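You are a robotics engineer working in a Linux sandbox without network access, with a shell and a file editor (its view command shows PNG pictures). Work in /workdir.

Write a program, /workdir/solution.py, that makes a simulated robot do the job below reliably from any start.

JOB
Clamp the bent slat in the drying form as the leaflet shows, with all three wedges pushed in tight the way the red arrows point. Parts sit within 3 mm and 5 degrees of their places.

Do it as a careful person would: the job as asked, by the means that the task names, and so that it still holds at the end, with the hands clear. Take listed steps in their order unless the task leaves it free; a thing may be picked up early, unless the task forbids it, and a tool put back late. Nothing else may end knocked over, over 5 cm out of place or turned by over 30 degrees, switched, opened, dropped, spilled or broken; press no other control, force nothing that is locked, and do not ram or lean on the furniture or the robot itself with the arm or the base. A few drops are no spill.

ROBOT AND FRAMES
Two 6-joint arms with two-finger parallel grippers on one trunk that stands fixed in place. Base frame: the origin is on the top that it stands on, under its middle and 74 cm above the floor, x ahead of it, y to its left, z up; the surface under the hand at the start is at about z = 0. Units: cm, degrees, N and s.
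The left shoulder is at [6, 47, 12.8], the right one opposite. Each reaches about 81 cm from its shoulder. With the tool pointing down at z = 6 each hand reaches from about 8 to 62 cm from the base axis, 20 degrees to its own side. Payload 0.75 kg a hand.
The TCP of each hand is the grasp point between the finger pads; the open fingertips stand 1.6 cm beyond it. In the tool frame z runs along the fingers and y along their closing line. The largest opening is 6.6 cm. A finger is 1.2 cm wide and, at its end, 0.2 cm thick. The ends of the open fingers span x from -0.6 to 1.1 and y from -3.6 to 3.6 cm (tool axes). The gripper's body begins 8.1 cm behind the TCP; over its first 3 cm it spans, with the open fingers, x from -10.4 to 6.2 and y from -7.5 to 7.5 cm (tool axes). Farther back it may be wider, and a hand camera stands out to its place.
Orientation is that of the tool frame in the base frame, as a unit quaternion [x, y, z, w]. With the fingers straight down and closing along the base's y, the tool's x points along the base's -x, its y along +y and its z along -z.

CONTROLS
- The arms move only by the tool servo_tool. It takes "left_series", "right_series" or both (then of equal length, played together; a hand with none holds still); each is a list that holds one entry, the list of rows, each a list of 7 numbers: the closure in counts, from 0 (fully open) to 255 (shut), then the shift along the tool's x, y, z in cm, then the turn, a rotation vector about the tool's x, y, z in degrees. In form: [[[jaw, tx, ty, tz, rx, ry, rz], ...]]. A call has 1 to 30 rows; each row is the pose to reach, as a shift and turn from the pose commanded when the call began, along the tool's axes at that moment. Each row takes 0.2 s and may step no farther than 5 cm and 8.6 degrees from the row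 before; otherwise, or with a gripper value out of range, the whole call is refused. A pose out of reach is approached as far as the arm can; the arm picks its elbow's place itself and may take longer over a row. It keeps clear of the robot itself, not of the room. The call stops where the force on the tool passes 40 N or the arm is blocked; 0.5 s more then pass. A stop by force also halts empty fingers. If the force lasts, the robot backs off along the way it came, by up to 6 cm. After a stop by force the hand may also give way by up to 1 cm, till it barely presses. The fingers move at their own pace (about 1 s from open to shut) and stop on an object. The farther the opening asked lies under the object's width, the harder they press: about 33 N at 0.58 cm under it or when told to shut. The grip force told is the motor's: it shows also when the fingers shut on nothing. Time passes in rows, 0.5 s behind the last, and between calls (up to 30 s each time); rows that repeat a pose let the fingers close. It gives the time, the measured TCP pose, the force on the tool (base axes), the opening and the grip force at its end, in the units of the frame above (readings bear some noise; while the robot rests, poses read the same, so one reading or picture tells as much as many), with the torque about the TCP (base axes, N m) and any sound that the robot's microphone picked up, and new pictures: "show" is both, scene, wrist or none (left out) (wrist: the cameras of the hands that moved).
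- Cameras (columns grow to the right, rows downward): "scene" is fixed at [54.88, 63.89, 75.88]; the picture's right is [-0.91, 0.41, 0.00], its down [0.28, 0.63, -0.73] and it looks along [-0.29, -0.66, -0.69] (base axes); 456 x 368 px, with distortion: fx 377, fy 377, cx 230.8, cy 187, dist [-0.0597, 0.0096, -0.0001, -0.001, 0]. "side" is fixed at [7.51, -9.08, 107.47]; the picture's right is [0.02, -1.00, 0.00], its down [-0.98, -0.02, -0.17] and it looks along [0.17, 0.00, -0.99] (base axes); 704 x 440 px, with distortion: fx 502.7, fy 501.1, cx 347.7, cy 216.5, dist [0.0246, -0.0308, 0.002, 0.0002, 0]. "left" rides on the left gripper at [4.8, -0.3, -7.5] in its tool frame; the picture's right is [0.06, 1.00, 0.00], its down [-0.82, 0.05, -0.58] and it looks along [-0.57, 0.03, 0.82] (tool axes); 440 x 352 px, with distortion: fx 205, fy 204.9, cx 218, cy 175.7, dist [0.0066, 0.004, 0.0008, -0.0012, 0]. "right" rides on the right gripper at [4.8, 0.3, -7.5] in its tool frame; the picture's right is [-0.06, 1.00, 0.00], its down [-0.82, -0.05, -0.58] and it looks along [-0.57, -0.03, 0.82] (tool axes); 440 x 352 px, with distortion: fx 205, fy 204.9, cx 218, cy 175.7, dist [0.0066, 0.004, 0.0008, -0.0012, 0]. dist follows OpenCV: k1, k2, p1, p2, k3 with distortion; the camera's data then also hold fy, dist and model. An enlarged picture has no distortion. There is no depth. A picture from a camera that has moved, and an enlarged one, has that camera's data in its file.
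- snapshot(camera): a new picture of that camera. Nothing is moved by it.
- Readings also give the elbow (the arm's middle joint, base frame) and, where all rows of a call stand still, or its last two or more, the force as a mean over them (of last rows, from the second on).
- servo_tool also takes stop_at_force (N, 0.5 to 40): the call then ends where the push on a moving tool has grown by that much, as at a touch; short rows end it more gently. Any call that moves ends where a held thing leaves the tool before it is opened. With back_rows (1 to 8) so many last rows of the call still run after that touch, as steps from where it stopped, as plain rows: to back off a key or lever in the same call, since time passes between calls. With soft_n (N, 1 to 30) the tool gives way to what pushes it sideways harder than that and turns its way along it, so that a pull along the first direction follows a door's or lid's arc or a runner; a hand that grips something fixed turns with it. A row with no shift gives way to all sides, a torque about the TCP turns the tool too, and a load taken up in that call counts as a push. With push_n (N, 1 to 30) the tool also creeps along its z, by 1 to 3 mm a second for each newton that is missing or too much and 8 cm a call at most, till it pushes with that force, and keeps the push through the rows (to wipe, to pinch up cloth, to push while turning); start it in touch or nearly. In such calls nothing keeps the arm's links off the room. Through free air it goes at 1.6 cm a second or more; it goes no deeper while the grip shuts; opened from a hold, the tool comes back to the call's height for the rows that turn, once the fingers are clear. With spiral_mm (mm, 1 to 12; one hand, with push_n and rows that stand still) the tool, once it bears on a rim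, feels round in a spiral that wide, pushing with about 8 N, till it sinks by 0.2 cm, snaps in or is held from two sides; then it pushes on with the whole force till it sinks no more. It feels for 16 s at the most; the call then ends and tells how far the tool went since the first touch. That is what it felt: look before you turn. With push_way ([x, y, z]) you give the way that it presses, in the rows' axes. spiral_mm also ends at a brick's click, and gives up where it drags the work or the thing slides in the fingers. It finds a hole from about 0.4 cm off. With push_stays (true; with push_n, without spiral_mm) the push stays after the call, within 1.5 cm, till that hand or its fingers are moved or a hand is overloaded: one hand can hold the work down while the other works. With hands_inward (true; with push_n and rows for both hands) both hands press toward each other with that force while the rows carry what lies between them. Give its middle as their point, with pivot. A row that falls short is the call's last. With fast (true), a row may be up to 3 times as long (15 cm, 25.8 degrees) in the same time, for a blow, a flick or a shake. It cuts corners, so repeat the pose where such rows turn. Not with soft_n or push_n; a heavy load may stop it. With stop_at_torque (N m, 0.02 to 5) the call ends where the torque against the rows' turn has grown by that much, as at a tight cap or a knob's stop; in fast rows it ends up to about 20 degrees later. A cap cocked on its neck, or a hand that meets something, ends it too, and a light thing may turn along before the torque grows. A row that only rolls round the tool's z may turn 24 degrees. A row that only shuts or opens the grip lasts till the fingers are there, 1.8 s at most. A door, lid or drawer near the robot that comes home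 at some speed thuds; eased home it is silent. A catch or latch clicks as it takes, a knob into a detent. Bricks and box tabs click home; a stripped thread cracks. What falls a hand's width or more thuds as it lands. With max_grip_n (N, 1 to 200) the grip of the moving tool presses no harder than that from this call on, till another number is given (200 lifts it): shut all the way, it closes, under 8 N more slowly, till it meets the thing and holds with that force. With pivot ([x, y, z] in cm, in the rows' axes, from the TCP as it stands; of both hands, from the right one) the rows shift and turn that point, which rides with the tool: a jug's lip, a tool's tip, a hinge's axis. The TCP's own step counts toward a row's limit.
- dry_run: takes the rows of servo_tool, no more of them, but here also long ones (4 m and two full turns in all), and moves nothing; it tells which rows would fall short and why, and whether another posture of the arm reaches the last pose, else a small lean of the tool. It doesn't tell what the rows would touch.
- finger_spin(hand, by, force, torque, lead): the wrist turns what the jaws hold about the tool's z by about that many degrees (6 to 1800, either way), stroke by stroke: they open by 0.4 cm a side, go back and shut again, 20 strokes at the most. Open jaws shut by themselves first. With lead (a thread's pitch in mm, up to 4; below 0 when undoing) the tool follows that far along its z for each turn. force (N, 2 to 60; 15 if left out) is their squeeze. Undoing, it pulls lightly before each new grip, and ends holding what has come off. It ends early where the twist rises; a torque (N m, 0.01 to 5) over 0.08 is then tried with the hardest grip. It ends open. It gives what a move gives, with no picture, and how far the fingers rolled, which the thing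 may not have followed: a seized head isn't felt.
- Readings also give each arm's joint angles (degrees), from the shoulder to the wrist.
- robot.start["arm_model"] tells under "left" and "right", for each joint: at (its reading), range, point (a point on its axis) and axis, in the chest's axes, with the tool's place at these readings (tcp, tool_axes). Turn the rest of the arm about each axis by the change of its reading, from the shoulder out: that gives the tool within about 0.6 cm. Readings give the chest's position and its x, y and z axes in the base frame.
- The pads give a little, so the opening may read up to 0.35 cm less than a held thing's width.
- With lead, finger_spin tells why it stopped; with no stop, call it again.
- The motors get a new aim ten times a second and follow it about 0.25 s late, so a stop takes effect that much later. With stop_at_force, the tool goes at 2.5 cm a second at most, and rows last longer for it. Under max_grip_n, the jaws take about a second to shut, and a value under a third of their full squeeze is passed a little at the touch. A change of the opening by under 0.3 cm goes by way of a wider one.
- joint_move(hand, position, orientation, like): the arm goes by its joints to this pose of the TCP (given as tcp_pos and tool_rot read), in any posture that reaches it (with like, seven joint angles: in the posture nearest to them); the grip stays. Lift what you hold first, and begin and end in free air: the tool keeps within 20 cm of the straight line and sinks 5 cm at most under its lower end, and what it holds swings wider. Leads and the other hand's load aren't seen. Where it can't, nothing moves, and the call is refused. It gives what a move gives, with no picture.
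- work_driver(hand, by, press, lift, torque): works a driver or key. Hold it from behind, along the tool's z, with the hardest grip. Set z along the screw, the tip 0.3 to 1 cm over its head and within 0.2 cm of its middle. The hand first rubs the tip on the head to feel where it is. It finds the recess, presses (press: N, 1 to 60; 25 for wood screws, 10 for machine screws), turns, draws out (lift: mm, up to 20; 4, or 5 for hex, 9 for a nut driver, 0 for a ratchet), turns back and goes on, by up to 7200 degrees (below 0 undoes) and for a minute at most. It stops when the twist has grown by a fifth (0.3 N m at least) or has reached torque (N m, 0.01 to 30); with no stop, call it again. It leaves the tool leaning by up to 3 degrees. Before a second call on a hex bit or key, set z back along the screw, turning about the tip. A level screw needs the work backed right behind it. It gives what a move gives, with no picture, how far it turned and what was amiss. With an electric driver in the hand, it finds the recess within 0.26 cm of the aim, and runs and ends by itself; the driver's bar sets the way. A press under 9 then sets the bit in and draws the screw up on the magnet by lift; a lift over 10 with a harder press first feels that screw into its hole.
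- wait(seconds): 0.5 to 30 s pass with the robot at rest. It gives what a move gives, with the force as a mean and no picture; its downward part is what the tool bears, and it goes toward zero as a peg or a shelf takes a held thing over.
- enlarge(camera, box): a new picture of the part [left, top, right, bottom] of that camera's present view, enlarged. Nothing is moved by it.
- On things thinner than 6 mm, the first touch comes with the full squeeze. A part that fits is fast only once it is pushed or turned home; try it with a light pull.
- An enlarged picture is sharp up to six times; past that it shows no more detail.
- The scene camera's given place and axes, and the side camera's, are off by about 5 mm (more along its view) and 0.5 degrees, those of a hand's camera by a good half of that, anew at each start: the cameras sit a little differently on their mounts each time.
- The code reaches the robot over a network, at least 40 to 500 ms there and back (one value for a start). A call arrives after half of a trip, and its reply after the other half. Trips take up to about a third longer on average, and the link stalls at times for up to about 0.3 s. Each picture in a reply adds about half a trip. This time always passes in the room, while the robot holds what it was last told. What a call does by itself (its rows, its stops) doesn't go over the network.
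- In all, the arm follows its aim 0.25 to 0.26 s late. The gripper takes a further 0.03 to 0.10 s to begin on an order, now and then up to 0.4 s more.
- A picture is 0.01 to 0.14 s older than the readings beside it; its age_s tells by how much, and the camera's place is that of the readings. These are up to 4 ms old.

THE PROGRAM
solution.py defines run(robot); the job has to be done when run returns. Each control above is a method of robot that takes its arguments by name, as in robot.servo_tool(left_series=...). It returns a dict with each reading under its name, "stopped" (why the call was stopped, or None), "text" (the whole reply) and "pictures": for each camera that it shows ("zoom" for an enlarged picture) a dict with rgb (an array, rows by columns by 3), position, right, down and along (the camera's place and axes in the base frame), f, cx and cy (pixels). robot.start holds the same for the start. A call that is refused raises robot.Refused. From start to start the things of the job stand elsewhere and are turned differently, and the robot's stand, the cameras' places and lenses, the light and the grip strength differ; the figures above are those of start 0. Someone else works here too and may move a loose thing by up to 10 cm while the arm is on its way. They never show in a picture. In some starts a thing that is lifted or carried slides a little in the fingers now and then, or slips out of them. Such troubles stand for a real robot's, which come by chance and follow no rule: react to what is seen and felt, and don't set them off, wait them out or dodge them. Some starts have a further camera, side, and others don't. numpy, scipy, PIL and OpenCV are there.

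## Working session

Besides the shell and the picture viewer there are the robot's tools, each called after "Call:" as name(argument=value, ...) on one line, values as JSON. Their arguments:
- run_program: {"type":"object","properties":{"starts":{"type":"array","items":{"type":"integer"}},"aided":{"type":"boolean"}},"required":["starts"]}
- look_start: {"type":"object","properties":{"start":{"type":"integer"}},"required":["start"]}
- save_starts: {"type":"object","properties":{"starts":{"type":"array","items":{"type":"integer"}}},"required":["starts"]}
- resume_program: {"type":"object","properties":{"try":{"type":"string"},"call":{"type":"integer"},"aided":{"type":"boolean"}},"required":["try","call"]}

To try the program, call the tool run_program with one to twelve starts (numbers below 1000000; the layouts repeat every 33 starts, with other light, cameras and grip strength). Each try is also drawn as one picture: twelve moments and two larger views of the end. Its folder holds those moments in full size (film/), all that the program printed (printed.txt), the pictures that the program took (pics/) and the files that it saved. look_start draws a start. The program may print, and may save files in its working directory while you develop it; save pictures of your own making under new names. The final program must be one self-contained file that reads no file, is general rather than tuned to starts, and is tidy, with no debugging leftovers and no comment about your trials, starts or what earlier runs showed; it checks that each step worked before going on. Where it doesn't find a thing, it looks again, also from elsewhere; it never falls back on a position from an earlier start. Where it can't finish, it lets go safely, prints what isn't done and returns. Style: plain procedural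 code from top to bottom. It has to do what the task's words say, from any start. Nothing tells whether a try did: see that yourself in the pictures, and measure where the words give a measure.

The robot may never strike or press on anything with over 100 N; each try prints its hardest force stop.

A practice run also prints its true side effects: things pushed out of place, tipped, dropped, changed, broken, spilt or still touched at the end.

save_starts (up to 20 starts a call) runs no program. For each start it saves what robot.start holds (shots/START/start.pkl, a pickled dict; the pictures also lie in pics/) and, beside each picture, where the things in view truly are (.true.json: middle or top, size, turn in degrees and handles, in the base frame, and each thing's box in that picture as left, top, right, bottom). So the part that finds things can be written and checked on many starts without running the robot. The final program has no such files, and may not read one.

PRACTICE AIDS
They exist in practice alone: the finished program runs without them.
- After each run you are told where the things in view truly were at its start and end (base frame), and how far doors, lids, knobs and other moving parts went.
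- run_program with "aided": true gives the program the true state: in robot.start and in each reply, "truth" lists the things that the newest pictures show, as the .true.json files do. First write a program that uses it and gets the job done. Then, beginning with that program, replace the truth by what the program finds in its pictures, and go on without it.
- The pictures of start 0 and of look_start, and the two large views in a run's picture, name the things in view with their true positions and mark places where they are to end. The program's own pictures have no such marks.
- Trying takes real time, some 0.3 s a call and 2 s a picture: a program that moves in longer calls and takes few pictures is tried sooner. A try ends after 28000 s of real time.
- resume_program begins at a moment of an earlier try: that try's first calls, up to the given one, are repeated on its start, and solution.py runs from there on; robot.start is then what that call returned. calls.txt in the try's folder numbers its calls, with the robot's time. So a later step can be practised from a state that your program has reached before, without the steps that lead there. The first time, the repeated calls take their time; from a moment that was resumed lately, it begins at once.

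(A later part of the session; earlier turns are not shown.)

```bash
cd /workdir && cat src/30_views.py src/40_finding.py
```

```text
# ---------------------------------------------------------------- pictures
# A view holds a picture's features (log brightness, red over green, green over blue) and where it was taken.

def project(view, points):
    """Pixels of points given in the camera's frame."""
    return points[..., :2] / np.maximum(points[..., 2:], 0.3) * view["focal"] + view["centre"]


def sample(image, pixels, border=cv2.BORDER_CONSTANT):
    grid = pixels.astype(np.float32).reshape(-1, pixels.shape[-2], 2)
    parts = [cv2.remap(image, grid[k:k + 30000], None, cv2.INTER_LINEAR, borderMode=border) for k in range(0, len(grid), 30000)]
    return np.concatenate(parts).reshape(pixels.shape[:-1] + image.shape[2:])


def camera_pose(view, calibration=None):
    calibration = WORLD["calibration"] if calibration is None else calibration
    return correction(view["hand"], view["joints"], calibration) @ view["camera"] @ twist(calibration[MOUNT[view["hand"]]])


def tool_in_camera(view, calibration):
    return inv(view["camera"] @ twist(calibration[MOUNT[view["hand"]]])) @ view["tool"]


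def finger_mask(view):
    """Where the hand's own fingers hide the scene."""
    mask = np.zeros(view["features"].shape[:2], np.uint8)
    half, seen_from = view["opening"] / 2, tool_in_camera(view, WORLD["calibration"])
    tip = [[x, half + y, FINGERTIP[2]] for x in (-0.12, 0.86) for y in (0, 0.15)]
    knee = [[-1.9, half + 0.45, -3.4], [-2.8, half + 2.3, -3.4], [1.9, half + 0.45, -3.4], [1.9, half + 2.3, -3.4]]
    root = [[x, half + y, z] for x, z in ((-2.8, -7.5), (2.3, -3.2), (2.3, -5.6)) for y in (0.45, 2.6)]
    for side, corners in itertools.product((1, -1), (tip + knee, knee + root)):
        pixels = project(view, apply(seen_from, np.array(corners) * [1, side, 1]))
        cv2.fillConvexPoly(mask, cv2.convexHull(np.int32(pixels)), 255)
    size = 2 * int(view["focal"][0] * 0.012 + 2) + 1
    return cv2.dilate(mask, np.ones((size, size), np.uint8))


def make_view(hand, picture, reply):
    rgb, focal = picture["rgb"], np.array([picture["f"], picture.get("fy", picture["f"])])
    matrix = np.array([[focal[0], 0, picture["cx"]], [0, focal[1], picture["cy"]], [0, 0, 1]])
    maps = cv2.initUndistortRectifyMap(matrix, np.array(picture.get("dist", np.zeros(5)), float), None, matrix,
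                                       rgb.shape[1::-1], cv2.CV_32FC1)
    rgb = cv2.remap(rgb.astype(np.float32), *maps, cv2.INTER_LINEAR, borderMode=cv2.BORDER_REPLICATE)
    log = np.log(cv2.GaussianBlur(rgb, (0, 0), 0.7) + 6)
    axes = Rotation.from_matrix(np.c_[picture["right"], picture["down"], picture["along"]]).as_matrix()
    view = {"hand": hand, "focal": focal, "centre": matrix[:2, 2], "camera": pose(axes, picture["position"]),
            "tool": read_pose(hand, reply), "joints": inverse(hand, read_pose(hand, reply)),
            "opening": reply[hand + "_grip_width"],
            "features": np.dstack([log.mean(2), log[..., 0] - log[..., 1], log[..., 1] - log[..., 2]])}
    view["mask"] = finger_mask(view)
    return view


def look(hand):
    return make_view(hand, WORLD["robot"].snapshot(camera=hand)["pictures"][hand], WORLD["reply"])


def look_closely(view, points):
    """An enlarged view around points of the base frame, or None where they are out of the picture."""
    size = np.array(view["mask"].shape[::-1])
    pixels = np.clip(project(view, apply(inv(camera_pose(view)), points)), 0, size - 1)
    half = size / 2 * np.clip((np.ptp(pixels, axis=0) / size).max() * 1.5, 0.2, 1)
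    if np.ptp(pixels, axis=0).min() < 2 or half[0] > 0.42 * size[0]:
        return None
    middle = np.clip((pixels.min(0) + pixels.max(0)) / 2, half, size - half)
    box = [int(value) for value in np.r_[middle - half, middle + half]]
    return make_view(view["hand"], WORLD["robot"].enlarge(camera=view["hand"], box=box)["pictures"]["zoom"], WORLD["reply"])


# ---------------------------------------------------------------- fitting a shape's edges

def visible_edges(view, placed, edges, kind, others):
    """Those edges of a shape at a pose in the camera's frame that the view should show."""
    eye = inv(placed)[:3, 3]
    towards = unit(eye - edges[:, :3])
    first, second = (towards * edges[:, 6:9]).sum(1), (towards * edges[:, 9:]).sum(1)
    sharp = (edges[:, 6:9] * edges[:, 9:]).sum(1) < 0.5
    edges = edges[np.where(sharp, np.maximum(first, second) > 0.1, first * second < 0)]
    points = apply(placed, edges[:, :3])
    pixels = project(view, points)
    keep = (points[:, 2] > 2) & ((pixels > 4) & (pixels < np.array(view["mask"].shape[::-1]) - 5)).all(1)
    if kind and keep.any():
        keep &= sample(view["mask"], pixels) == 0
        scene = [{"kind": other["kind"], "pose": inv(camera_pose(view)) @ other["pose"]} for other in others]
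        for thing in [{"kind": kind, "pose": placed}] + scene:
            keep &= first_hit(thing, np.zeros(3), points) > 1 - 0.3 / norm(points, axis=1)
    return edges[keep]


def match_edges(view, placed, edges, reach):
    """Seeks across each edge, up to reach pixels, for the nearest strong step in the picture."""
    points = apply(placed, edges[:, :3])
    pixels = project(view, points)
    along = unit(project(view, apply(placed, edges[:, :3] + 0.05 * edges[:, 3:6])) - pixels)
    across = along[:, ::-1] * [1, -1]
    offsets = np.arange(-reach - 2.5, reach + 2.6, 0.5)
    line = pixels[:, None] + across[:, None] * offsets[:, None]
    profile = sum(sample(view["features"], line + along[:, None] * k, cv2.BORDER_REPLICATE) for k in (-1.5, 0, 1.5)) / 3
    step = norm(gaussian_filter1d(profile, 1.6, axis=1, order=1) * [2, 4, 4], axis=2)[:, 4:-4]
    offsets = offsets[4:-4]
    peak = (step[:, 1:-1] >= step[:, :-2]) & (step[:, 1:-1] > step[:, 2:])
    merit = peak * np.minimum(step[:, 1:-1], 0.12) * np.exp(-(offsets[1:-1] / reach) ** 2)
    rows, best = np.arange(len(edges)), merit.argmax(1)
    before, at, after = step[rows, best], step[rows, best + 1], step[rows, best + 2]
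    found = offsets[best + 1] + 0.25 * np.clip((before - after) / np.minimum(before - 2 * at + after, -1e-9), -1, 1)
    return {"points": edges[:, :3], "across": across, "at": (pixels * across).sum(1) + found,
            "trust": np.clip(at * peak[rows, best] / 0.06, 0, 1),
            "noise": np.hypot(0.45, 0.035 * view["focal"][0] / points[:, 2])}


def fit_edges(views, kind, edges, place, prior, covariance, reach, others=(), guess=None):
    """Fits numbers to the edges in the views; place(numbers, view) is the shape's pose in that camera's frame.

    The search narrows from reach (cm). Gives the numbers, their covariance, the share of the visible edges that
    were found where the fit puts them, and the number of those.
    """
    numbers, information = np.array(prior if guess is None else guess, float), inv(covariance)
    for narrowing in (1, 0.7, 0.45, 0.3, 0.15, 0, 0):
        matches = []
        for view in views:
            placed = place(numbers, view)
            shown = visible_edges(view, placed, edges, kind, others)
            if len(shown):
                scale = view["focal"][0] / np.median(apply(placed, shown[:, :3])[:, 2])
                pixels = 2.0 + scale * max(0.08, reach * narrowing)
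                matches.append((view, match_edges(view, placed, shown, round(pixels)), pixels))
        if not matches:
            return np.array(prior, float), covariance, 0.0, 0

        def misses(trial):
            return np.concatenate([(project(view, apply(place(trial, view), match["points"])) * match["across"]).sum(1)
                                   - match["at"] for view, match, _ in matches])

        trust, noise = (np.concatenate([match[key] for _, match, _ in matches]) for key in ("trust", "noise"))
        soft = np.concatenate([np.full(len(match["at"]), 0.25 * pixels) for _, match, pixels in matches])
        miss = misses(numbers)
        slope = np.array([misses(numbers + nudge) - miss for nudge in 1e-3 * np.eye(len(numbers))]).T * 1e3
        change = np.zeros(len(numbers))
        for _ in range(6):
            weight = trust / (1 + ((miss + slope @ change) / soft) ** 2) / noise ** 2 / 4
            total = slope.T @ (slope * weight[:, None]) + information
            change = -np.linalg.solve(total, slope.T @ (weight * miss) + information @ (numbers - prior))
        numbers = numbers + change
    good = (abs(miss + slope @ change) < 1.8 * noise) & (trust > 0.3)
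    return numbers, inv(total), good.mean(), int(good.sum())


# ---------------------------------------------------------------- calibration on the fingers and the form

def recalibrate(view, kind, edges, place, slack, reach, others=(), guess=None):
    """Fits the calibration, and six numbers for what it doesn't explain in this one view."""
    count = len(WORLD["calibration"])
    covariance = np.diag(np.r_[np.zeros(count), slack] ** 2)
    covariance[:count, :count] = WORLD["covariance"]
    numbers, covariance, share, found = fit_edges(
        [view], kind, edges, lambda trial, _: twist(trial[count:]) @ place(trial[:count]),
        np.r_[WORLD["calibration"], np.zeros(6)], covariance, reach, others, None if guess is None else np.r_[guess, np.zeros(6)])
    return numbers[:count], covariance[:count, :count], share, found


def calibrate_on_fingers(view):
    """The fingertips show how the camera truly sits on its hand."""
    edges = []
    for side in (1, -1):
        near, far = (np.array([x, side * (view["opening"] / 2 - 0.01), 1.526]) for x in (0.86, -0.115))
        for start, way in ((near, far - near), (far, 3 * np.array([-0.357, side * 0.098, -1])),
                           (near + [0, side * 0.15, 0], 2.5 * np.array([0.204, side * 0.425, -1]))):
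            edges += [[*(start + way * share), *unit(way), 0, 0, -1, 0, 0, 1] for share in np.linspace(0.1, 0.9, 11)]
    numbers, covariance, share, _ = recalibrate(view, None, np.array(edges), lambda trial: tool_in_camera(view, trial),
                                                [0.05, 0.05, 0.06, 0.01, 0.01, 0.01], 0.5)
    if share > 0.7:
        WORLD["calibration"], WORLD["covariance"] = numbers, covariance
        view["mask"] = finger_mask(view)
    return share > 0.7


def form_guesses(view, around, spread, turn):
    """Poses of the form that put red specks at its arrows and dark ones at its holes, the likeliest first."""
    size = np.ones((int(view["focal"][0] / 10) | 1,) * 2, np.uint8)
    red = cv2.morphologyEx(view["features"][..., 1] - view["features"][..., 2], cv2.MORPH_TOPHAT, size) / 0.5
    dark = cv2.morphologyEx(view["features"][..., 0], cv2.MORPH_BLACKHAT, size) / 0.7
    red, dark = (cv2.GaussianBlur(cv2.dilate(np.minimum(speck, 1) * (view["mask"] == 0), np.ones((5, 5))), (0, 0), 2)
                 for speck in (red, dark))
    arrows = [apply(station_frame(angle, 36.66, BOARD_TOP), [-3.1, 0, 0]) for angle in STATIONS]
    marks = np.r_[arrows, np.c_[HOLES, np.full(3, BOARD_TOP)]]
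    steps = np.arange(-spread, spread + 0.1, 0.4)
    shifts = np.array([[x, y, 0] for x in steps for y in steps]) + around[:3]
    rated, to_camera = [], inv(camera_pose(view))
    for yaw in around[3] + np.arange(-turn, turn + 0.1, 2.0):
        pixels = project(view, apply(to_camera, shifts[:, None] + marks @ rot_z(yaw).T))
        merit = sample(red, pixels[:, :3]).sum(1) + 0.6 * sample(dark, pixels[:, 3:]).sum(1)
        rated += [(merit[k], np.r_[shifts[k], yaw]) for k in np.argsort(-merit)[:40]]
    guesses = []
    for _, guess in sorted(rated, key=lambda entry: -entry[0]):
        if len(guesses) < 4 and all(norm((guess - other) * [1, 1, 1, 0.2]) > 2 for other in guesses):
            guesses.append(guess)
    return guesses


def calibrate_on_form(view, search=False):
    """Lets the form in a view improve the calibration; tells whether it was recognised."""
    guesses = [None]
    if search:
        around, spread, turn = (WORLD["calibration"][:4], 6, 10) if WORLD["form_found"] else ([30, -5, 0, 0], 24, 50)
        guesses = [np.r_[guess, WORLD["calibration"][4:]] for guess in form_guesses(view, np.array(around), spread, turn)]
    others = WORLD["things"]
    fits = [recalibrate(view, "form", SHAPES["form"]["edges"], lambda trial: inv(camera_pose(view, trial)) @ form_pose(trial),
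                        [0.04, 0.04, 0.04, 0.1, 0.1, 0.1], 1.5 if search else 0.35, others, guess) for guess in guesses]
    numbers, covariance, share, found = max(fits, key=lambda fit: fit[2] * fit[3] ** 0.5)
    recognised = share > 0.66 and found > (110 if search else 40)
    if recognised:
        WORLD.update(calibration=numbers, covariance=covariance, form_found=True)
    return recognised


def look_from(hand, tool):
    """A view from a pose, or None where the arm can't go there."""
    if joint_margin(hand, tool) < 0 or clearance(hand, tool, FULL_OPENING) < 2:
        return None
    try:
        travel(hand, tool)
    except Trouble as trouble:
        print("a look is taken from another place than meant:", trouble)
    return look(hand)


def calibrate(hand):
    """Finds the form with this hand's camera and looks at it from several sides; gives the views."""
    side = np.sign(SHOULDER[hand][1])
    views, fingers_seen, good = [], False, 0
    for x, y in ((24, 10), (18, 12), (30, 16), (24, 2), (14, 18)):
        view = look_from(hand, pose(pointing_down(0), (x, side * y - 4, 28)))
        if view:
            views.append(view)
            fingers_seen = fingers_seen or calibrate_on_fingers(view)
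            if calibrate_on_form(view, search=True):
                break
    else:
        raise Trouble(f"the {hand} camera doesn't find the form")
    for x, y, z, yaw, tilt in ((-5, 6, 20, 75, 0), (-6, 3, 17, -35, 0), (-12, 8, 18, 20, -15), (-6, 14, 23, 90, -20),
                               (-7, 10, 22, 0, -5), (-8, 13, 19, 45, -25)):
        view = good < 3 and look_from(hand, form_pose() @ pose(pointing_down(-side * yaw, tilt), (x, side * y, z)))
        if view:
            views.append(view)
            fingers_seen = fingers_seen or calibrate_on_fingers(view)
            good += calibrate_on_form(view) or calibrate_on_form(view, search=True)
    if good < 2:
        raise Trouble(f"the {hand} arm can't be calibrated on the form")
    return views


# ---------------------------------------------------------------- finding the parts
# Each material's looks against the table: share, then mean and spread of brightness, saturation and redness.

COLOURS = {
    "table": [(0.88, 0.01, 0, 0, 0.12, 0.04, 0.02), (0.07, -0.25, -0.25, -0.01, 0.7, 0.13, 0.03),
              (0.05, -0.5, 0.05, 0, 0.4, 0.07, 0.03)],
    "form": [(0.6, 0.28, -0.09, -0.06, 0.19, 0.04, 0.02), (0.25, 0.51, -0.1, -0.11, 0.24, 0.09, 0.03),
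             (0.15, -0.52, 0.19, -0.06, 0.5, 0.19, 0.13)],
    "wedge": [(0.37, -0.3, 0.57, 0.23, 0.35, 0.13, 0.045), (0.35, 0.23, 0.33, 0.21, 0.15, 0.09, 0.035),
              (0.13, 0.3, 0.05, 0.1, 0.3, 0.14, 0.04), (0.15, -1.35, 0.82, 0.22, 0.45, 0.17, 0.06)],
    "dog": [(0.5, -0.58, 0.49, 0.05, 0.25, 0.1, 0.035), (0.25, -0.25, 0.2, 0.08, 0.25, 0.13, 0.035),
< truncated lines 265-266 >
...4, 0.3, -0.22, 0.15, 0.17, 0.06),
             (0.24, -0.47, 0.67, -0.2, 0.28, 0.12, 0.07)],
    "block": [(0.52, 0.49, -0.23, -0.07, 0.14, 0.1, 0.05), (0.18, -0.64, 0.36, -0.14, 0.2, 0.09, 0.03),
              (0.17, -0.28, 0.15, -0.11, 0.18, 0.08, 0.025), (0.13, 0.15, -0.07, -0.07, 0.17, 0.07, 0.03)],
    "stand": [(0.6, 0.55, 0.06, -0.15, 0.16, 0.09, 0.04), (0.34, -0.07, 0.2, -0.15, 0.25, 0.09, 0.05),
              (0.06, -0.84, 0.61, -0.25, 0.25, 0.15, 0.1)],
}
BANDS = ("slat", "block")
NEEDED = {"stand": 1, "slat": 1, "block": 1, "wedge": 3, "dog": 3}

# The ways in which a part can rest: its axes, how usual that is, and by how many degrees its tilt is open.
RESTS = {
    "stand": [(np.eye(3), 1, 0.3)],
    "slat": [(np.eye(3), 1, 0.3), (rot_y(90), 0.8, 2), (rot_y(-90), 0.8, 5)],
    "block": [(np.eye(3), 1, 0.3), (rot_y(90), 0.8, 2), (rot_y(-90), 0.8, 5)],
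    "wedge": [(np.eye(3), 1, 0.3), (rot_y(-5.7) @ rot_x(90), 0.85, 1), (rot_y(-90), 0.8, 1)],
    "dog": [(np.eye(3), 1, 0.3), (rot_y(90), 1, 1.5), (rot_y(180), 0.85, 0.3), (rot_y(35), 0.88, 8),
            (rot_y(62), 0.88, 8), (rot_y(118), 0.8, 8)],
}
ANCHORS = {
    "stand": [[x, 0, 0] for x in (-6, -3, 0, 3, 6)],
    "slat": np.c_[arc(30.6, 30.6, 24, 12), np.zeros(13)],
    "block": np.c_[arc(32.2, 32.2, 24, 12), np.zeros(13)],
    "wedge": [[x, 0, 0] for x in (-2, -0.7, 0.7, 2)],
    "dog": [[0, 0, z] for z in (-2.4, -0.8, 0.8, 2.4)],
}


def pixel_rays(view, step):
    """The camera's place, and rays of unit depth through the middles of squares of pixels."""
    rows, columns = (np.arange(size // step) * step + (step - 1) / 2 for size in view["mask"].shape)
    flat = (np.dstack(np.meshgrid(columns, rows)) - view["centre"]) / view["focal"]
    camera = camera_pose(view)
    return camera[:3, 3], np.dstack([flat, np.ones(flat.shape[:2])]) @ camera[:3, :3].T


def depth_map(view, things, step):
    """Depth of the given things for each square of pixels; zero where the fingers hide the scene."""
    eye, rays = pixel_rays(view, step)
    depth = np.min([first_hit(thing, eye, rays.reshape(-1, 3)) for thing in things], axis=0).reshape(rays.shape[:2])
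    return np.where(view["mask"][step // 2::step, step // 2::step][:len(depth), :depth.shape[1]] > 0, 0, np.minimum(depth, 500))


def fixtures():
    return [thing for thing in obstacles() if thing["kind"] in ("form", "leaflet")]


def against_table(view):
    """Features less those of the table nearby, which takes out the light's colour and its fall-off."""
    eye, rays = pixel_rays(view, 8)
    spots = eye - rays * eye[2] / np.minimum(rays[..., 2:], -1e-3)
    table = (depth_map(view, fixtures(), 8) == 500) & (abs(spots[..., :2] - [28, 0]) < [32, 58]).all(2)
    coarse = view["features"][4::8, 4::8][:len(rays), :rays.shape[1]]
    samples = WORLD["table_colours"][view["hand"]]
    if table.mean() > 0.15 or not samples:
        samples.append(np.median(coarse[table], axis=0))
    usual = np.median(samples, axis=0)
    weight = np.float32(table * np.exp(-norm((coarse - usual) / [1.0, 0.09, 0.09], axis=2) ** 2))[..., None]
    sums = cv2.GaussianBlur(np.dstack([coarse * weight, weight]), (0, 0), view["focal"][0] / 50)
    local = np.float32((sums[..., :3] + 0.003 * usual) / (sums[..., 3:] + 0.003))
    return view["features"] - cv2.resize(local, view["mask"].shape[::-1])


def likeness(view):
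    """For each kind of part, how much each pixel looks like it (from -1 to 1), and the fixtures' depth."""
    if "likeness" not in view:
        light, red, yellow = np.moveaxis(against_table(view), 2, 0)
        colour = (light, red + yellow, red - yellow)
        density = {name: sum(share / np.prod(numbers[3:]) * np.exp(-0.5 * sum(
            ((channel - mean) / spread) ** 2 for channel, mean, spread in zip(colour, numbers[:3], numbers[3:])))
            for share, *numbers in swatches).astype(np.float32) for name, swatches in COLOURS.items()}
        form, view["depth"] = (cv2.resize(np.float32(depth_map(view, things, 3)), light.shape[::-1], interpolation=cv2.INTER_NEAREST)
                               for things in (fixtures()[:1], fixtures()))
        behind = np.where(form < 500, density["form"], density["table"]) + np.where(view["depth"] < form, 60, 0.5)
        parts = sum(density[kind] for kind in NEEDED)
        rivals = {kind: behind + 0.15 * (parts - density[kind]) for kind in NEEDED}
        view["likeness"] = {kind: np.float32((density[kind] - rivals[kind]) / (density[kind] + rivals[kind] + 2))
                            for kind in NEEDED}
    return view["likeness"]


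def evidence(views, kind, known, around, radius):
    """Per view: the camera, and a picture of likeness and free depth from which the known parts are taken out."""
    layers = []
    for view in views:
        to_camera = inv(camera_pose(view))
        spot = apply(to_camera, around)
        slant = (np.array(view["mask"].shape[::-1]) / 2 + 10) / view["focal"]
        if (abs(spot[:2]) - slant * spot[2] < radius * np.hypot(1, slant)).all():
            layer = np.dstack([likeness(view)[kind], view["depth"]])
            for thing in known:
                blank_out(layer, view, to_camera, thing)
            layers.append((view, to_camera, layer))
    return layers


def blank_out(layer, view, to_camera, thing):
    for outline, bottom, top in SHAPES[thing["kind"]]["solids"]:
        pieces = [outline] if len(outline) < 20 else [outline[[k, k + 1, -k - 2, -k - 1]] for k in range(len(outline) // 2 - 1)]
        for piece in pieces:
            points = apply(to_camera @ thing["pose"], [[*corner, z] for corner in piece for z in (bottom, top)])
            if points[:, 2].min() > 1:
                hull = cv2.convexHull(np.int32(np.round(project(view, points))))
                cv2.fillConvexPoly(layer, hull, (-0.3, 500))
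                cv2.polylines(layer, [hull], True, (-0.3, 500), 3)


def rate_poses(layers, kind, poses, thinning=1):
    """For each pose, the likeness summed over the part's outline in all views, and the area seen."""
    skin = SHAPES[kind]["skin"][::thinning].astype(np.float32)
    merit, area = np.zeros(len(poses)), np.zeros(len(poses))
    for view, to_camera, layer in layers:
        placed = np.float32(to_camera @ poses)
        axes = placed[:, :3, :3].transpose(0, 2, 1)
        points = skin[:, :3] @ axes + placed[:, None, :3, 3]
        facing = np.maximum(-np.einsum("nmk,nmk->nm", skin[:, 3:6] @ axes, points), 0) / norm(points, axis=2)
        found = sample(layer, project(view, points))
        weight = facing * skin[:, 6] * thinning * (found[..., 1] > points[..., 2] - 0.5) * (points[..., 2] > 2)
        merit, area = merit + (weight * found[..., 0]).sum(1), area + weight.sum(1)
    return merit, area


def support_height(points):
    x, y, _ = np.moveaxis(apply(inv(form_pose()), points), -1, 0)
    former = (np.hypot(x - ARC_CENTRE, y) < 29.7) & (abs(y) < 13.3) & (x < 8)
    return WORLD["calibration"][2] + np.where(former, 6.0, np.where((abs(x) < 8.6) & (abs(y) < 17.6), BOARD_TOP, 0))


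def set_down(kind, poses):
    """The poses, lowered or raised till the part rests on the table or the form."""
    edges = SHAPES[kind]["edges"]
    points = edges[::len(edges) // 120 + 1, :3] @ poses[:, :3, :3].transpose(0, 2, 1) + poses[:, None, :3, 3]
    poses = poses.copy()
    poses[:, 2, 3] += (support_height(points) - points[..., 2]).max(1)
    return poses


def likely_spots(layers, around, radius, count):
    """Places over which the views agree best that there is something of the right colour."""
    xs, ys = (np.arange(max(middle - radius, low), min(middle + radius, high), 0.6)
              for middle, low, high in zip(around, (-8, -72), (70, 60)))
    grid = np.dstack([*np.meshgrid(xs, ys), np.zeros((len(ys), len(xs)))])
    grid[..., 2] = support_height(grid)
    merit = []
    for height in (1.2, 2.6, 4.4):
        total, seen = 0, 0.7
        for view, to_camera, layer in layers:
            points = apply(to_camera, grid + [0, 0, height])
            found = sample(layer, project(view, points))
            visible = (found[..., 1] > points[..., 2]) & (points[..., 2] > 2)
            total, seen = total + visible * found[..., 0], seen + visible
        merit.append(total / seen)
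    merit = np.tensordot([1, 0.5, 0.3], np.maximum(np.minimum.accumulate(merit) + 0.3, 0), 1)
    merit = cv2.GaussianBlur(merit, (0, 0), 1.2) - 1.3 * cv2.GaussianBlur(merit, (0, 0), 6)
    spots = []
    while len(spots) < count and merit.max() > 0.05:
        spots.append(grid.reshape(-1, 3)[merit.argmax()])
        merit[norm(grid - spots[-1], axis=2) < 3.5] = 0
    return spots


def along_arc(angle):
    """Slides a slat or block along its own curve."""
    return shift(31.4, 0, 0) @ pose(rot_z(angle)) @ shift(-31.4, 0, 0)


def best_rest(layers, kind, spot):
    """The resting pose near a spot that explains the views best."""
    random, results = np.random.default_rng(0), []
    for axes, usual, loose in RESTS[kind]:
        turns = [rot_z(yaw) @ axes for yaw in range(0, 360, 12 if kind in BANDS else 20)]
        poses = set_down(kind, np.array([pose(turn, spot - turn @ anchor) for turn in turns for anchor in ANCHORS[kind]]))
        merit, _ = rate_poses(layers, kind, poses, 3)
        if results and merit.max() < 0.25 * max(result[0] for result in results):
            continue
        poses = poses[np.argsort(-merit)[:8]]
        for size in (0.9, 0.6, 0.35, 0.2):
            steps = random.normal(size=(56, 5)) * size * ([0.5, 0.5, 3, 0, 6 * (usual == 1)] if kind in BANDS else
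                                                          [1, 1, 15, 2 * loose * (loose > 3), 0])
            tried = [shift(x, y, 0) @ pose(rot_z(yaw) @ parent[:3, :3] @ rot_y(tilt), parent[:3, 3]) @ along_arc(slide)
                     for (x, y, yaw, tilt, slide), parent in zip(steps, itertools.cycle(poses))]
            poses = set_down(kind, np.r_[poses, tried])
            merit, area = rate_poses(layers, kind, poses)
            order = np.argsort(-merit)[:5]
            poses = poses[order]
        results.append((merit[order[0]] * usual, area[order[0]], poses[0], loose))
    merit, area, found, loose = max(results, key=lambda result: result[0])
    return {"kind": kind, "pose": found, "loose": loose, "merit": merit, "area": area}


def measure(views, thing, spread, reach):
    """A thing's pose fitted to its edges, and the share of them found; spread is by the base's axes."""
    start = thing["pose"]

    def moved(numbers):
        return pose(rot_vec(numbers[3:]) @ start[:3, :3], start[:3, 3] + numbers[:3])

    cameras = {id(view): inv(camera_pose(view)) for view in views}
    others = [other for other in obstacles([thing]) if other["kind"] != thing["kind"] or
              norm(other["pose"][:3, 3] - start[:3, 3]) > 2]
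    numbers, _, share, found = fit_edges(views, thing["kind"], SHAPES[thing["kind"]]["edges"],
                                         lambda trial, view: cameras[id(view)] @ moved(trial), np.zeros(6),
                                         np.diag(np.square(spread)), reach, others)
    return moved(numbers), share * min(1, found / 20)


def examine(views, kind, spot, known):
    """The part of a kind that best fits the views at a spot, either way round, with a trust from 0 to 1."""
    size = np.ptp(SHAPES[kind]["edges"][:, :3], axis=0).max()
    layers = evidence(views, kind, known, spot, size)
    thing = best_rest(layers, kind, spot)
    clarity = thing["merit"] / (thing["area"] + 0.4 * size ** 1.5)
    if clarity < 0.1:
        return {**thing, "trust": 0}
    nearest = sorted((view for view, _, _ in layers), key=lambda view: norm(view["camera"][:3, 3] - spot))[:5]
    starts = [thing["pose"]]
    if kind == "wedge" or kind == "dog" and abs(thing["pose"][2, 2]) < 0.2:
        starts.append(pose(rot_z(180) @ thing["pose"][:3, :3], thing["pose"][:3, 3]))
    if kind in BANDS and thing["pose"][2, 2] > 0.9:
        starts += [thing["pose"] @ along_arc(angle) for angle in (-1.6, 1.6)]
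    if kind == "dog" and abs(thing["pose"][2, 2]) > 0.99:
        starts.append(thing["pose"] @ pose(rot_y(180)))
    fits = [measure(nearest, {"kind": kind, "pose": start}, [0.4, 0.4, 0.1, thing["loose"], thing["loose"], 5], 0.5)
            for start in starts]
    merits, _ = rate_poses(layers, kind, np.array([fit[0] for fit in fits]))
    found, share = fits[np.argmax([fit[1] + merit / thing["merit"] + 0.04 * fit[0][2, 2] for fit, merit in zip(fits, merits)])]
    return {"kind": kind, "pose": found, "loose": thing["loose"], "trust": clarity ** 0.5 * share}


def search(views, kind, count, around=(30, -5, 0), radius=75, known=()):
    """Up to count parts of a kind that the views show within a radius, the surest first."""
    known, found = [thing for thing in known if thing["kind"] in NEEDED], []
    layers = evidence(views, kind, known, around, radius)
    for spot in likely_spots(layers, around, radius, 2 * count + 4) if layers else ():
        if all(distance_to(thing, spot[None] + [0, 0, 1.2])[0] > 1.5 for thing in found if thing["trust"] > 0.4):
            thing = examine(views, kind, spot, known + [other for other in found if other["trust"] > 0.4])
            twins = [other for other in found if norm(other["pose"][:3, 3] - thing["pose"][:3, 3]) < 2.2]
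            if thing["trust"] > max([0.15] + [twin["trust"] for twin in twins]):
                found = [other for other in found if not any(other is twin for twin in twins)] + [thing]
        if sum(thing["trust"] > 0.55 for thing in found) >= count:
            break
    return sorted(found, key=lambda thing: -thing["trust"])[:count]


def find_leaflet(views):
    """The leaflet's easel behind the form: where the sheet's pale rim stands out most."""
    skin = SHAPES["leaflet"]["skin"]
    inner, outer = skin[skin[:, 6] > 0, :3], skin[skin[:, 6] < 0, :3]
    pale = [np.dstack([cv2.GaussianBlur(view["features"] @ np.float32([1, -1, -1]), (0, 0), 1.5),
                       np.float32(view["mask"] == 0)]) for view in views]
    best = np.array([17, 0, 0])
    for spans, steps in (((12, 20, 15), (1.0, 1.3, 3)), ((1, 2, 3), (0.25, 0.4, 0.75))):
        tried = best + np.array(list(itertools.product(*(np.arange(-span, span + 0.01, step) for span, step in zip(spans, steps)))))
        poses = np.array([form_pose() @ pose(rot_z(yaw) @ rot_x(90), (x, y, 0)) for x, y, yaw in tried])
        merit = np.zeros(len(poses))
        for view, image in zip(views, pale):
            placed = np.float32(inv(camera_pose(view)) @ poses)
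            a, b = (sample(image, project(view, np.float32(rim) @ placed[:, :3, :3].transpose(0, 2, 1) + placed[:, None, :3, 3]))
                    for rim in (inner, outer))
            merit += (np.clip(a[..., 0] - b[..., 0], -0.3, 0.6) * (a[..., 1] * b[..., 1] > 0.99)).sum(1)
        best = tried[merit.argmax()]
    return {"kind": "leaflet", "pose": poses[merit.argmax()]}
```

```bash
cd /workdir && cat src/50_planning.py src/60_handling.py
```

```text
# ---------------------------------------------------------------- choosing grips and postures
# A grip is the tool's pose in the part's frame, with the part's width between the fingers.

def make_grip(axes, tip, width):
    return {"pose": pose(axes, np.array(tip) - axes @ FINGERTIP), "width": width}


def top_grips(yaws, tilts, tip, width):
    return [make_grip(pointing_down(yaw, tilt), tip, width) for yaw in yaws for tilt in tilts]


GRIPS = {
    "slat": top_grips((90, 270), range(-35, 36, 7), (0, 0, SLAT_HEIGHT / 2 - 2.2), 1.2),
    "block": top_grips((90, 270), range(-35, 36, 7), (0, 0, BLOCK_HEIGHT / 2 - 1.9), 2.0),
    "stand": [grip for x in (0, -3.5, 3.5, -6.5, 6.5) for grip in top_grips((0, 180), (-20, 0, 20), (x, 0, 0), 3.6)],
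    "wedge": top_grips((0, 180), range(-48, 49, 8), (-1.0, 0, WEDGE_HEIGHT / 2 - 0.95), 1.96)
    + [make_grip(axes, axes[:, 2] * 0.25 - [1, 0, 0], WEDGE_HEIGHT)
       for axes in (rot_x(-90) @ pointing_down(yaw, tilt) for yaw in (0, 180) for tilt in range(-48, 49, 16))],
    "dog": [make_grip(axes, axes[:, 2] * 0.6 + [0, 0, 1.7 if abs(axes[2, 2]) > 0.5 else 0.9], 2 * DOG_RADIUS)
            for axes in (pointing_down(0, tilt) for tilt in (0, 12, -12, 24, -24, 36, -36, 45, -45, 54, -54,
                                                             70, -70, 90, -90, 110, -110, 135, -135, 180))],
}
SYMMETRIES = {"slat": [np.eye(4)], "block": [np.eye(4)], "stand": [np.eye(4)], "wedge": [np.eye(4), pose(rot_x(180))],
              "dog": [pose(rot_z(angle)) for angle in range(0, 360, 15)]}


def above(tool, height, back=0.0):
    return shift(0, 0, height) @ tool @ shift(0, 0, -back)


def clearing_height(kind, placed, tool):
    """How far the tool must rise for its fingertips to clear the part that they grip."""
    top = apply(placed, SHAPES[kind]["edges"][:, :3])[:, 2].max()
    return min(top - apply(tool, FINGERTIP)[2] + 1.0, 5.5)


def posture_cost(hand, tool):
    """Grows near the joints' limits, at long reach, near the other arm and near poses that have failed."""
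    margin = joint_margin(hand, tool)
    if margin < 2:
        return np.inf
    reach = norm(apply(tool, [0, 0, -HAND_LENGTH]) - SHOULDER[hand])
    crowding = max(0, 28 - norm(tool[:2, 3] - parking_pose(OTHER[hand])[:2, 3]))
    failed = sum(side == hand and norm(untwist(inv(other) @ tool) / [9, 9, 9, 25, 25, 25]) < 1 for side, other in WORLD["shunned"])
    return 0.12 * max(0, 14 - margin) + (max(0, reach - 49) / 6.5) ** 2 + 0.5 * crowding + 6 * failed


def room_cost(hand, tool, width, things, handled=()):
    """Grows as the fingers come near other things, or the rest of the arm near anything."""
    balls = arm_balls(hand, tool, width)
    fingers = balls_clearance(balls[balls[:, 3] == 0], things)
    body = balls_clearance(balls[balls[:, 3] > 0], [*things, *handled])
    return np.inf if fingers < 0.03 or body < 0.7 else 5 * max(0, 0.6 - fingers) + 1.2 * max(0, 2.5 - body)


def stances(kind, placed, things, margins, only=None):
    """For each hand and grip, the best way to hold a part at a pose: cost, tool pose, part's pose and opening."""
    best, part = {}, {"kind": kind, "pose": placed}
    for hand, (number, grip) in itertools.product(SHOULDER, enumerate(GRIPS[kind])):
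        options = []
        for twin in (placed @ symmetry for symmetry in SYMMETRIES[kind]) if only is None or (hand, number) in only else ():
            tool = twin @ grip["pose"]
            if abs(tool[2, 1]) < 0.15 and tool[2, 2] < -0.55:
                cost = posture_cost(hand, tool) + 7 * (1 + tool[2, 2])
                if cost < np.inf:
                    high = above(tool, clearing_height(kind, placed, tool), 4)
                    options.append((cost + 0.5 * posture_cost(hand, high), tool, twin, high))
        for cost, tool, twin, high in sorted(options, key=lambda option: option[0]):
            if cost >= best.get((hand, number), [np.inf])[0]:
                break
            for extra, margin in enumerate(margins):
                width = min(grip["width"] + margin, FULL_OPENING)
                total = cost + 1.5 * extra + room_cost(hand, tool, width, things, [part])
                if total < best.get((hand, number), [np.inf])[0] and room_cost(hand, high, width, things) < np.inf:
                    best[hand, number] = (total, tool, twin, width)
    return best


def pair_up(picks, puts):
    """The cheapest hand and grip that serve both to pick a part up and to put it down."""
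    plans = [{"cost": picks[key][0] + puts[key][0], "hand": key[0], "grip": key[1], "from": picks[key][2],
              "opening": picks[key][3], "to": puts[key][2]} for key in picks if key in puts]
    return min(plans, key=lambda plan: plan["cost"], default={"cost": np.inf})


def free_spots(thing, count):
    """Open places on the table to set a part down on, within easy reach of an arm."""
    size = 16 if thing["kind"] in BANDS else 7
    spots = np.array([[x, y, 3.0] for x in range(12, 50, 3) for y in range(-48, 49, 3)])
    feet = np.min([norm(spots[:, :2] - shoulder[:2], axis=1) for shoulder in SHOULDER.values()], axis=0)
    room = np.min([distance_to(other, spots, 20) for other in obstacles([thing])] + [feet - 11, norm(spots[:, :2], axis=1) - 6], axis=0)
    merit = np.minimum(room - size, 3) - 0.04 * norm(spots - thing["pose"][:3, 3], axis=1) - 0.1 * abs(feet - 33)
    merit[room < size - 2.5] = -np.inf
    chosen = []
    while len(chosen) < count and merit.max() > -np.inf:
        chosen.append(spots[merit.argmax()])
        merit[norm(spots - chosen[-1], axis=1) < 13] = -np.inf
    return chosen


def interim_poses(thing):
    """Stable poses in which a part may be set down to be gripped anew."""
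    kind, upright = thing["kind"], thing["pose"][2, 2] > 0.97
    rests = [np.eye(3)] if upright else {"dog": [rot_y(90)], "wedge": [np.eye(3), rot_y(-90)]}.get(kind, [])
    for spot, axes in itertools.product(free_spots(thing, 4), rests):
        for yaw in range(0, 360, 360 if kind == "dog" and upright else 45):
            yield set_down(kind, pose(rot_z(yaw) @ axes, spot)[None])[0]


def plan_carry(thing, goal, by_way=True):
    """How to bring a part to its goal; where one grip won't do it well, the plan leads to an interim pose."""
    kind, things = thing["kind"], obstacles([thing])
    picks, puts = stances(kind, thing["pose"], things, (1.6, 0.7)), stances(kind, goal, things, (0.7,))
    plan = {**pair_up(picks, puts), "final": True}
    if plan["cost"] > 14 and by_way and picks and puts:
        for interim in interim_poses(thing):
            holds = stances(kind, interim, things, (1.6,), {*picks, *puts})
            first, second = pair_up(picks, holds), pair_up(holds, puts)
            if first["cost"] + second["cost"] + 6 < plan["cost"]:
                plan = {**first, "cost": first["cost"] + second["cost"] + 6, "final": False}
    return plan


def plan_push(thing, spot, direction, length, hands):
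    """Hand and tool pose with the shut fingertips leading at a spot, to push along a level direction."""
    things, options = obstacles([thing]), []
    for hand, (yaw, lead), more, lean in itertools.product(hands, ((180, 16), (0, 25), (90, 29), (270, 29)), (0, 8), (0, -15, 15, -30, 30)):
        axes = rot_z(bearing(direction)) @ rot_x(lean) @ rot_y(-lead - more) @ pointing_down(yaw)
        front = {180: [0.86, 0, 0], 0: [-0.12, 0, 0], 90: [0.37, -0.15, 0], 270: [0.37, 0.15, 0]}[yaw]
        tool = pose(axes, spot - axes @ (np.array(front) + [0, 0, FINGERTIP[2]]))
        stroke = [shift(direction * reach) @ tool for reach in (-0.7, length)]
        cost = sum(posture_cost(hand, end) for end in (*stroke, above(stroke[0], 5))) / 2 + 7 * (1 + tool[2, 2])
        options.append((cost + 0.004 * abs(way_state(hand, tool)[3] - way_state(hand, tool_pose(hand))[3])
                        + 1.5 * (hand != hands[0]), hand, tool, stroke))
    best = (np.inf, None, None)
    for cost, hand, tool, stroke in sorted(options, key=lambda option: option[0]):
        if cost < best[0]:
            cost += max(room_cost(hand, end, 0, things, [thing]) for end in stroke)
            best = min(best, (cost, hand, tool), key=lambda option: option[0])
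    if best[0] == np.inf:
        raise Trouble(f"no hand has room to push the {thing['kind']}")
    return best[1:]


def plan_look(spot, distance, hands, unlike=()):
    """Hand and tool pose whose camera shows a spot from a distance, from another side than the poses unlike."""
    options, things = [], obstacles()
    for hand, yaw, tilt in itertools.product(hands, range(0, 360, 20), (-20, 0, 18)):
        axes = pointing_down(yaw, tilt)
        eye = spot - axes @ [-0.31, 0, 0.95] * distance
        tool = pose(axes, eye - axes @ CAMERA)
        cost = posture_cost(hand, tool) + 0.02 * abs(tilt - 5) + 2 * (hand != hands[0])
        cost += 0.006 * abs(way_state(hand, tool)[3] - way_state(hand, tool_pose(hand))[3])
        options.append((cost + sum(max(0, 5 - norm(untwist(inv(other) @ tool)[3:]) / 20) for other in unlike), hand, tool, eye))
    for cost, hand, tool, eye in sorted(options, key=lambda option: option[0]):
        if cost < np.inf and balls_clearance(arm_balls(hand, tool, FULL_OPENING), things) > 2.5:
            if min(first_hit(thing, eye, (spot - eye)[None])[0] for thing in fixtures()) > 1 - 1 / distance:
                return hand, tool
    raise Trouble("no camera can be brought to look there")


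# ---------------------------------------------------------------- keeping track of the parts

SURVEY = {"right": [(16, -20, 29, 70, 15), (18, -24, 29, 130, 5), (25, -33, 30, 30, 12), (24, -52, 30, -20, 10),
                    (38, -46, 30, 0, 0), (42, -32, 30, 0, 0), (38, -17, 29, 10, 0)],
          "left": [(36, 12, 29, -20, 0), (40, 32, 30, 0, 0), (24, 36, 30, -10, 10), (20, 18, 29, -50, 15)]}


def take_over(hand):
    """Gets the other arm out of this one's way."""
    park(OTHER[hand])


def look_at(spot, distance, hands=None, unlike=()):
    hands = hands or sorted(SHOULDER, key=lambda hand: norm(tool_pose(hand)[:2, 3] - spot[:2]))
    hand, tool = plan_look(spot, distance, hands, unlike)
    take_over(hand)
    set_jaw(hand, FULL_OPENING)
    travel(hand, tool)
    return look(hand)


def survey(hand):
    take_over(hand)
    set_jaw(hand, FULL_OPENING)
    views = [look_from(hand, pose(pointing_down(yaw, tilt), position)) for *position, yaw, tilt in SURVEY[hand]]
    return [view for view in views if view]


def others_than(thing):
    return [other for other in WORLD["things"] if other is not thing and not any(other is held for held in WORLD["held"].values())]


def look_for(thing, radius=14, tries=3):
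    """Seeks a part around where it was last known, from one side after another; tells whether it was found."""
    views, spot = [], thing["pose"][:3, 3] * [1, 1, 0]
    spot[2] = support_height(spot) + 1.5
    for _ in range(tries):
        views.append(look_at(spot, 36 if thing["kind"] in BANDS else 29, unlike=[view["tool"] for view in views]))
        found = search(views, thing["kind"], 1, spot, radius, others_than(thing))
        if found and found[0]["trust"] > (0.55 if len(views) == 1 and thing["kind"] not in BANDS else 0.36) and (
                len(views) > 1 or thing["kind"] not in BANDS):
            thing.update(found[0])
            return True
    return False


def take_stock(views):
    """Finds all parts that aren't in their places yet, with more looks at doubtful ones and for missing ones."""
    spots = [np.array([x, y, 2.0]) for x, y in ((50, -14), (52, -38), (20, -52), (8, -12), (32, -27), (48, 6), (14, 8),
                                                (12, -30), (36, -52), (42, 38), (20, 26))]
    while True:
        WORLD["things"] = [thing for thing in WORLD["things"] if thing.get("settled") or thing["kind"] == "leaflet"]
        missing = []
        for kind, count in NEEDED.items():
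            count -= sum(thing["kind"] == kind for thing in WORLD["things"])
            found = search(views, kind, count, known=WORLD["things"]) if count else []
            WORLD["things"] += found
            missing += [kind] * (count - len(found))
        for thing in [thing for thing in WORLD["things"] if thing.get("trust", 1) < 0.36 and not thing.get("settled")]:
            if not look_for(thing, 5, 2):
                WORLD["things"] = [other for other in WORLD["things"] if other is not thing]
                missing.append(thing["kind"])
        missing = [kind for kind in missing if kind != "stand"]
        if not missing:
            return
        if not spots:
            raise Trouble("not found: " + ", ".join(missing))
        for spot in spots[:6]:
            try:
                views = views + [look_at(spot, 27)]
            except Trouble as trouble:
                print("a look was left out:", trouble)
        spots = spots[6:]


def find_again(thing):
    if not look_for(thing):
        take_stock(survey("right") + survey("left"))


def lies_as_known(views, thing, reach):
    """Refines a part's pose from near views; false where it isn't there."""
    placed, share = measure(views, thing, [0.5, 0.5, 0.15, thing["loose"], thing["loose"], 4], reach)
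    merit, area = rate_poses(evidence(views, thing["kind"], (), placed[:3, 3], 15), thing["kind"], placed[None])
    there = share > 0.45 and merit[0] > 0.05 * area[0]
    if there:
        thing["pose"] = placed
    return there


def corners_of(thing):
    edges = SHAPES[thing["kind"]]["edges"]
    return apply(thing["pose"], edges[::len(edges) // 40, :3])


def with_close_up(view, thing):
    close = None if thing["kind"] in BANDS else look_closely(view, corners_of(thing))
    return [close or view]


def form_as_seen(view):
    """The form's pose for a hand that stands where this view was taken."""
    to_camera, form = inv(camera_pose(view)), form_pose()
    others = [*WORLD["things"]]
    numbers, _, share, found = fit_edges([view], "form", SHAPES["form"]["edges"], lambda trial, _: to_camera @ form @ twist(trial),
                                         np.zeros(6), np.diag(np.square([0.3, 0.3, 0.2, 0.2, 0.2, 0.4])), 0.5, others)
    return form @ twist(numbers) if share > 0.55 and found > 30 else form


# ---------------------------------------------------------------- picking up and putting down

def pick_up(thing, plan):
    """Grips and lifts a part; false where it turns out to lie otherwise than the plan assumes."""
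    hand, grip, kind = plan["hand"], GRIPS[thing["kind"]][plan["grip"]], thing["kind"]
    twin, planned = inv(thing["pose"]) @ plan["from"], thing["pose"]
    height = clearing_height(kind, planned, plan["from"] @ grip["pose"])
    take_over(hand)
    set_jaw(hand, FULL_OPENING if room_cost(hand, above(plan["from"] @ grip["pose"], height, 4), FULL_OPENING, obstacles()) < 1 else plan["opening"])
    travel(hand, above(plan["from"] @ grip["pose"], height, 4))
    view = look(hand)
    if kind in BANDS:
        there = lies_as_known([view], thing, 0.8)
    else:
        found = search([view], kind, 1, planned[:3, 3], 3, others_than(thing))
        there = bool(found) and found[0]["trust"] > 0.3
        if there and norm(found[0]["pose"][:3, 2] - planned[:3, 2]) < 0.1 and kind == "dog":
            found[0]["pose"][:3, :3] = planned[:3, :3]
        thing.update(found[0] if there else {})
    if not there:
        find_again(thing)
        return False
    change = untwist(inv(planned) @ thing["pose"])
    if norm(change[:3]) > 1.5 or norm(change[3:]) > 12:
        return False
    set_jaw(hand, plan["opening"])
    move(hand, above(thing["pose"] @ twin @ grip["pose"], height))
    if not lies_as_known(with_close_up(look(hand), thing), thing, 0.4):
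        move(hand, above(tool_pose(hand), 4))
        find_again(thing)
        return False
    tool = thing["pose"] @ twin @ grip["pose"]
    settle(hand, above(tool, height), 0.15)
    if move(hand, tool, 1.2)["stopped"] or settle(hand, tool, 0.12, tries=4) > 0.5:
        WORLD["shunned"].append((hand, tool))
        raise Trouble(f"the fingers don't get round the {kind}")
    offset = untwist(inv(tool_pose(hand)) @ tool)
    set_jaw(hand, 0)
    thing["pose"] = thing["pose"] @ twin
    thing["in_hand"] = twist(offset * [1, 0, 1, 0, 1, 0]) @ inv(grip["pose"])
    thing["width"], thing["settled"], WORLD["held"][hand] = grip["width"], False, thing
    check_hold(hand)
    move(hand, above(tool_pose(hand), 3.5), 1.5)
    check_hold(hand)
    return True


def check_hold(hand):
    thing = WORLD["held"][hand]
    if not -0.75 < opening(hand) - thing["width"] < 0.5:
        raise Trouble(f"the {thing['kind']} isn't in the fingers")


def measure_in_hand(hand, reach=0.8):
    """Sees how the part now sits in the fingers; gives the view."""
    thing, view = WORLD["held"][hand], look(hand)
    check_hold(hand)
    start, tip = thing["in_hand"], shift(FINGERTIP)
    thing["pose"] = tool_pose(hand) @ start
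    views = with_close_up(view, thing)
    numbers, _, share, found = fit_edges(
        views, thing["kind"], SHAPES[thing["kind"]]["edges"],
        lambda trial, seen: tool_in_camera(seen, WORLD["calibration"]) @ tip @ twist(trial) @ inv(tip) @ start,
        np.zeros(6), np.diag(np.square([0.3, 0.06, 0.3, 2, 4, 2])), reach)
    if share < 0.4 or found < 15:
        raise Trouble(f"the {thing['kind']} can't be made out in the hand")
    thing["in_hand"] = tip @ twist(numbers) @ inv(tip) @ start
    thing["pose"] = tool_pose(hand) @ thing["in_hand"]
    return view


def tool_for(hand, placed):
    return placed @ inv(WORLD["held"][hand]["in_hand"])


def carry_over(hand, placed, height):
    """Brings the held part over a pose, and corrects for how it sits in the hand and how the form is seen."""
    travel(hand, above(tool_for(hand, placed), height))
    seen = form_as_seen(measure_in_hand(hand)) @ inv(form_pose())
    move(hand, above(tool_for(hand, seen @ placed), height))
    return seen


def lower(hand, placed, tolerance, point=(0, 0, 0)):
    """Moves the held part to a pose in free air, exact to a tolerance at one of its points."""
    tool = tool_for(hand, placed)
    if move(hand, tool, 1.2)["stopped"]:
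        raise Trouble(f"the {WORLD['held'][hand]['kind']} met something on its way down")
    settle(hand, tool, tolerance, apply(WORLD["held"][hand]["in_hand"], point))
    check_hold(hand)


def let_go(hand):
    """Opens the fingers a little and draws them up and off."""
    thing = WORLD["held"].pop(hand)
    thing["pose"], thing["loose"] = tool_pose(hand) @ thing["in_hand"], 1.0
    set_jaw(hand, thing["width"] + 0.7)
    tool = tool_pose(hand)
    height = clearing_height(thing["kind"], thing["pose"], tool)
    drive(hand, straight(tool, above(tool, height), 1.2) + straight(above(tool, height), above(tool, height, 4), 2))


def set_aside(hand, placed):
    carry_over(hand, placed, 3.5)
    lower(hand, above(placed, 0.5), 0.2)
    move(hand, above(tool_for(hand, placed), -0.15), 0.6)
    let_go(hand)


def press(hand, direction, force, rows=10, **options):
    """Lets the tool creep along a direction till it pushes with a force."""
    way = tool_pose(hand)[:3, :3].T @ direction
    return send(hand, [WORLD["arms"][hand]["command"]] * rows, push_n=force, push_way=[float(part) for part in way], **options)


def push_home(thing, point, direction, length, force, hands):
    """Pushes with shut fingertips on a point of a part, which has about length to go, till it bears with a force."""
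    hand, tool = plan_push(thing, apply(thing["pose"], point), direction, length, hands)
    behind = shift(-0.7 * direction) @ tool
    take_over(hand)
    set_jaw(hand, 0)
    travel(hand, above(behind, clearing_height(thing["kind"], thing["pose"], behind)))
    settle(hand, above(behind, clearing_height(thing["kind"], thing["pose"], behind)), 0.2)
    if move(hand, behind, 1.2)["stopped"] or settle(hand, behind, 0.15, tries=3) > 0.6:
        raise Trouble(f"the fingers don't get behind the {thing['kind']}")
    move(hand, shift(max(length - 0.3, 0) * direction) @ tool, 0.6)
    press(hand, direction, force)
    went = (apply(tool_pose(hand), FINGERTIP) - apply(tool, FINGERTIP)) @ direction
    thing["pose"] = shift(went * direction) @ thing["pose"]
    behind = shift((went - 0.7) * direction) @ tool
    move(hand, behind, 1.0)
    move(hand, above(behind, 6))
    return hand
```

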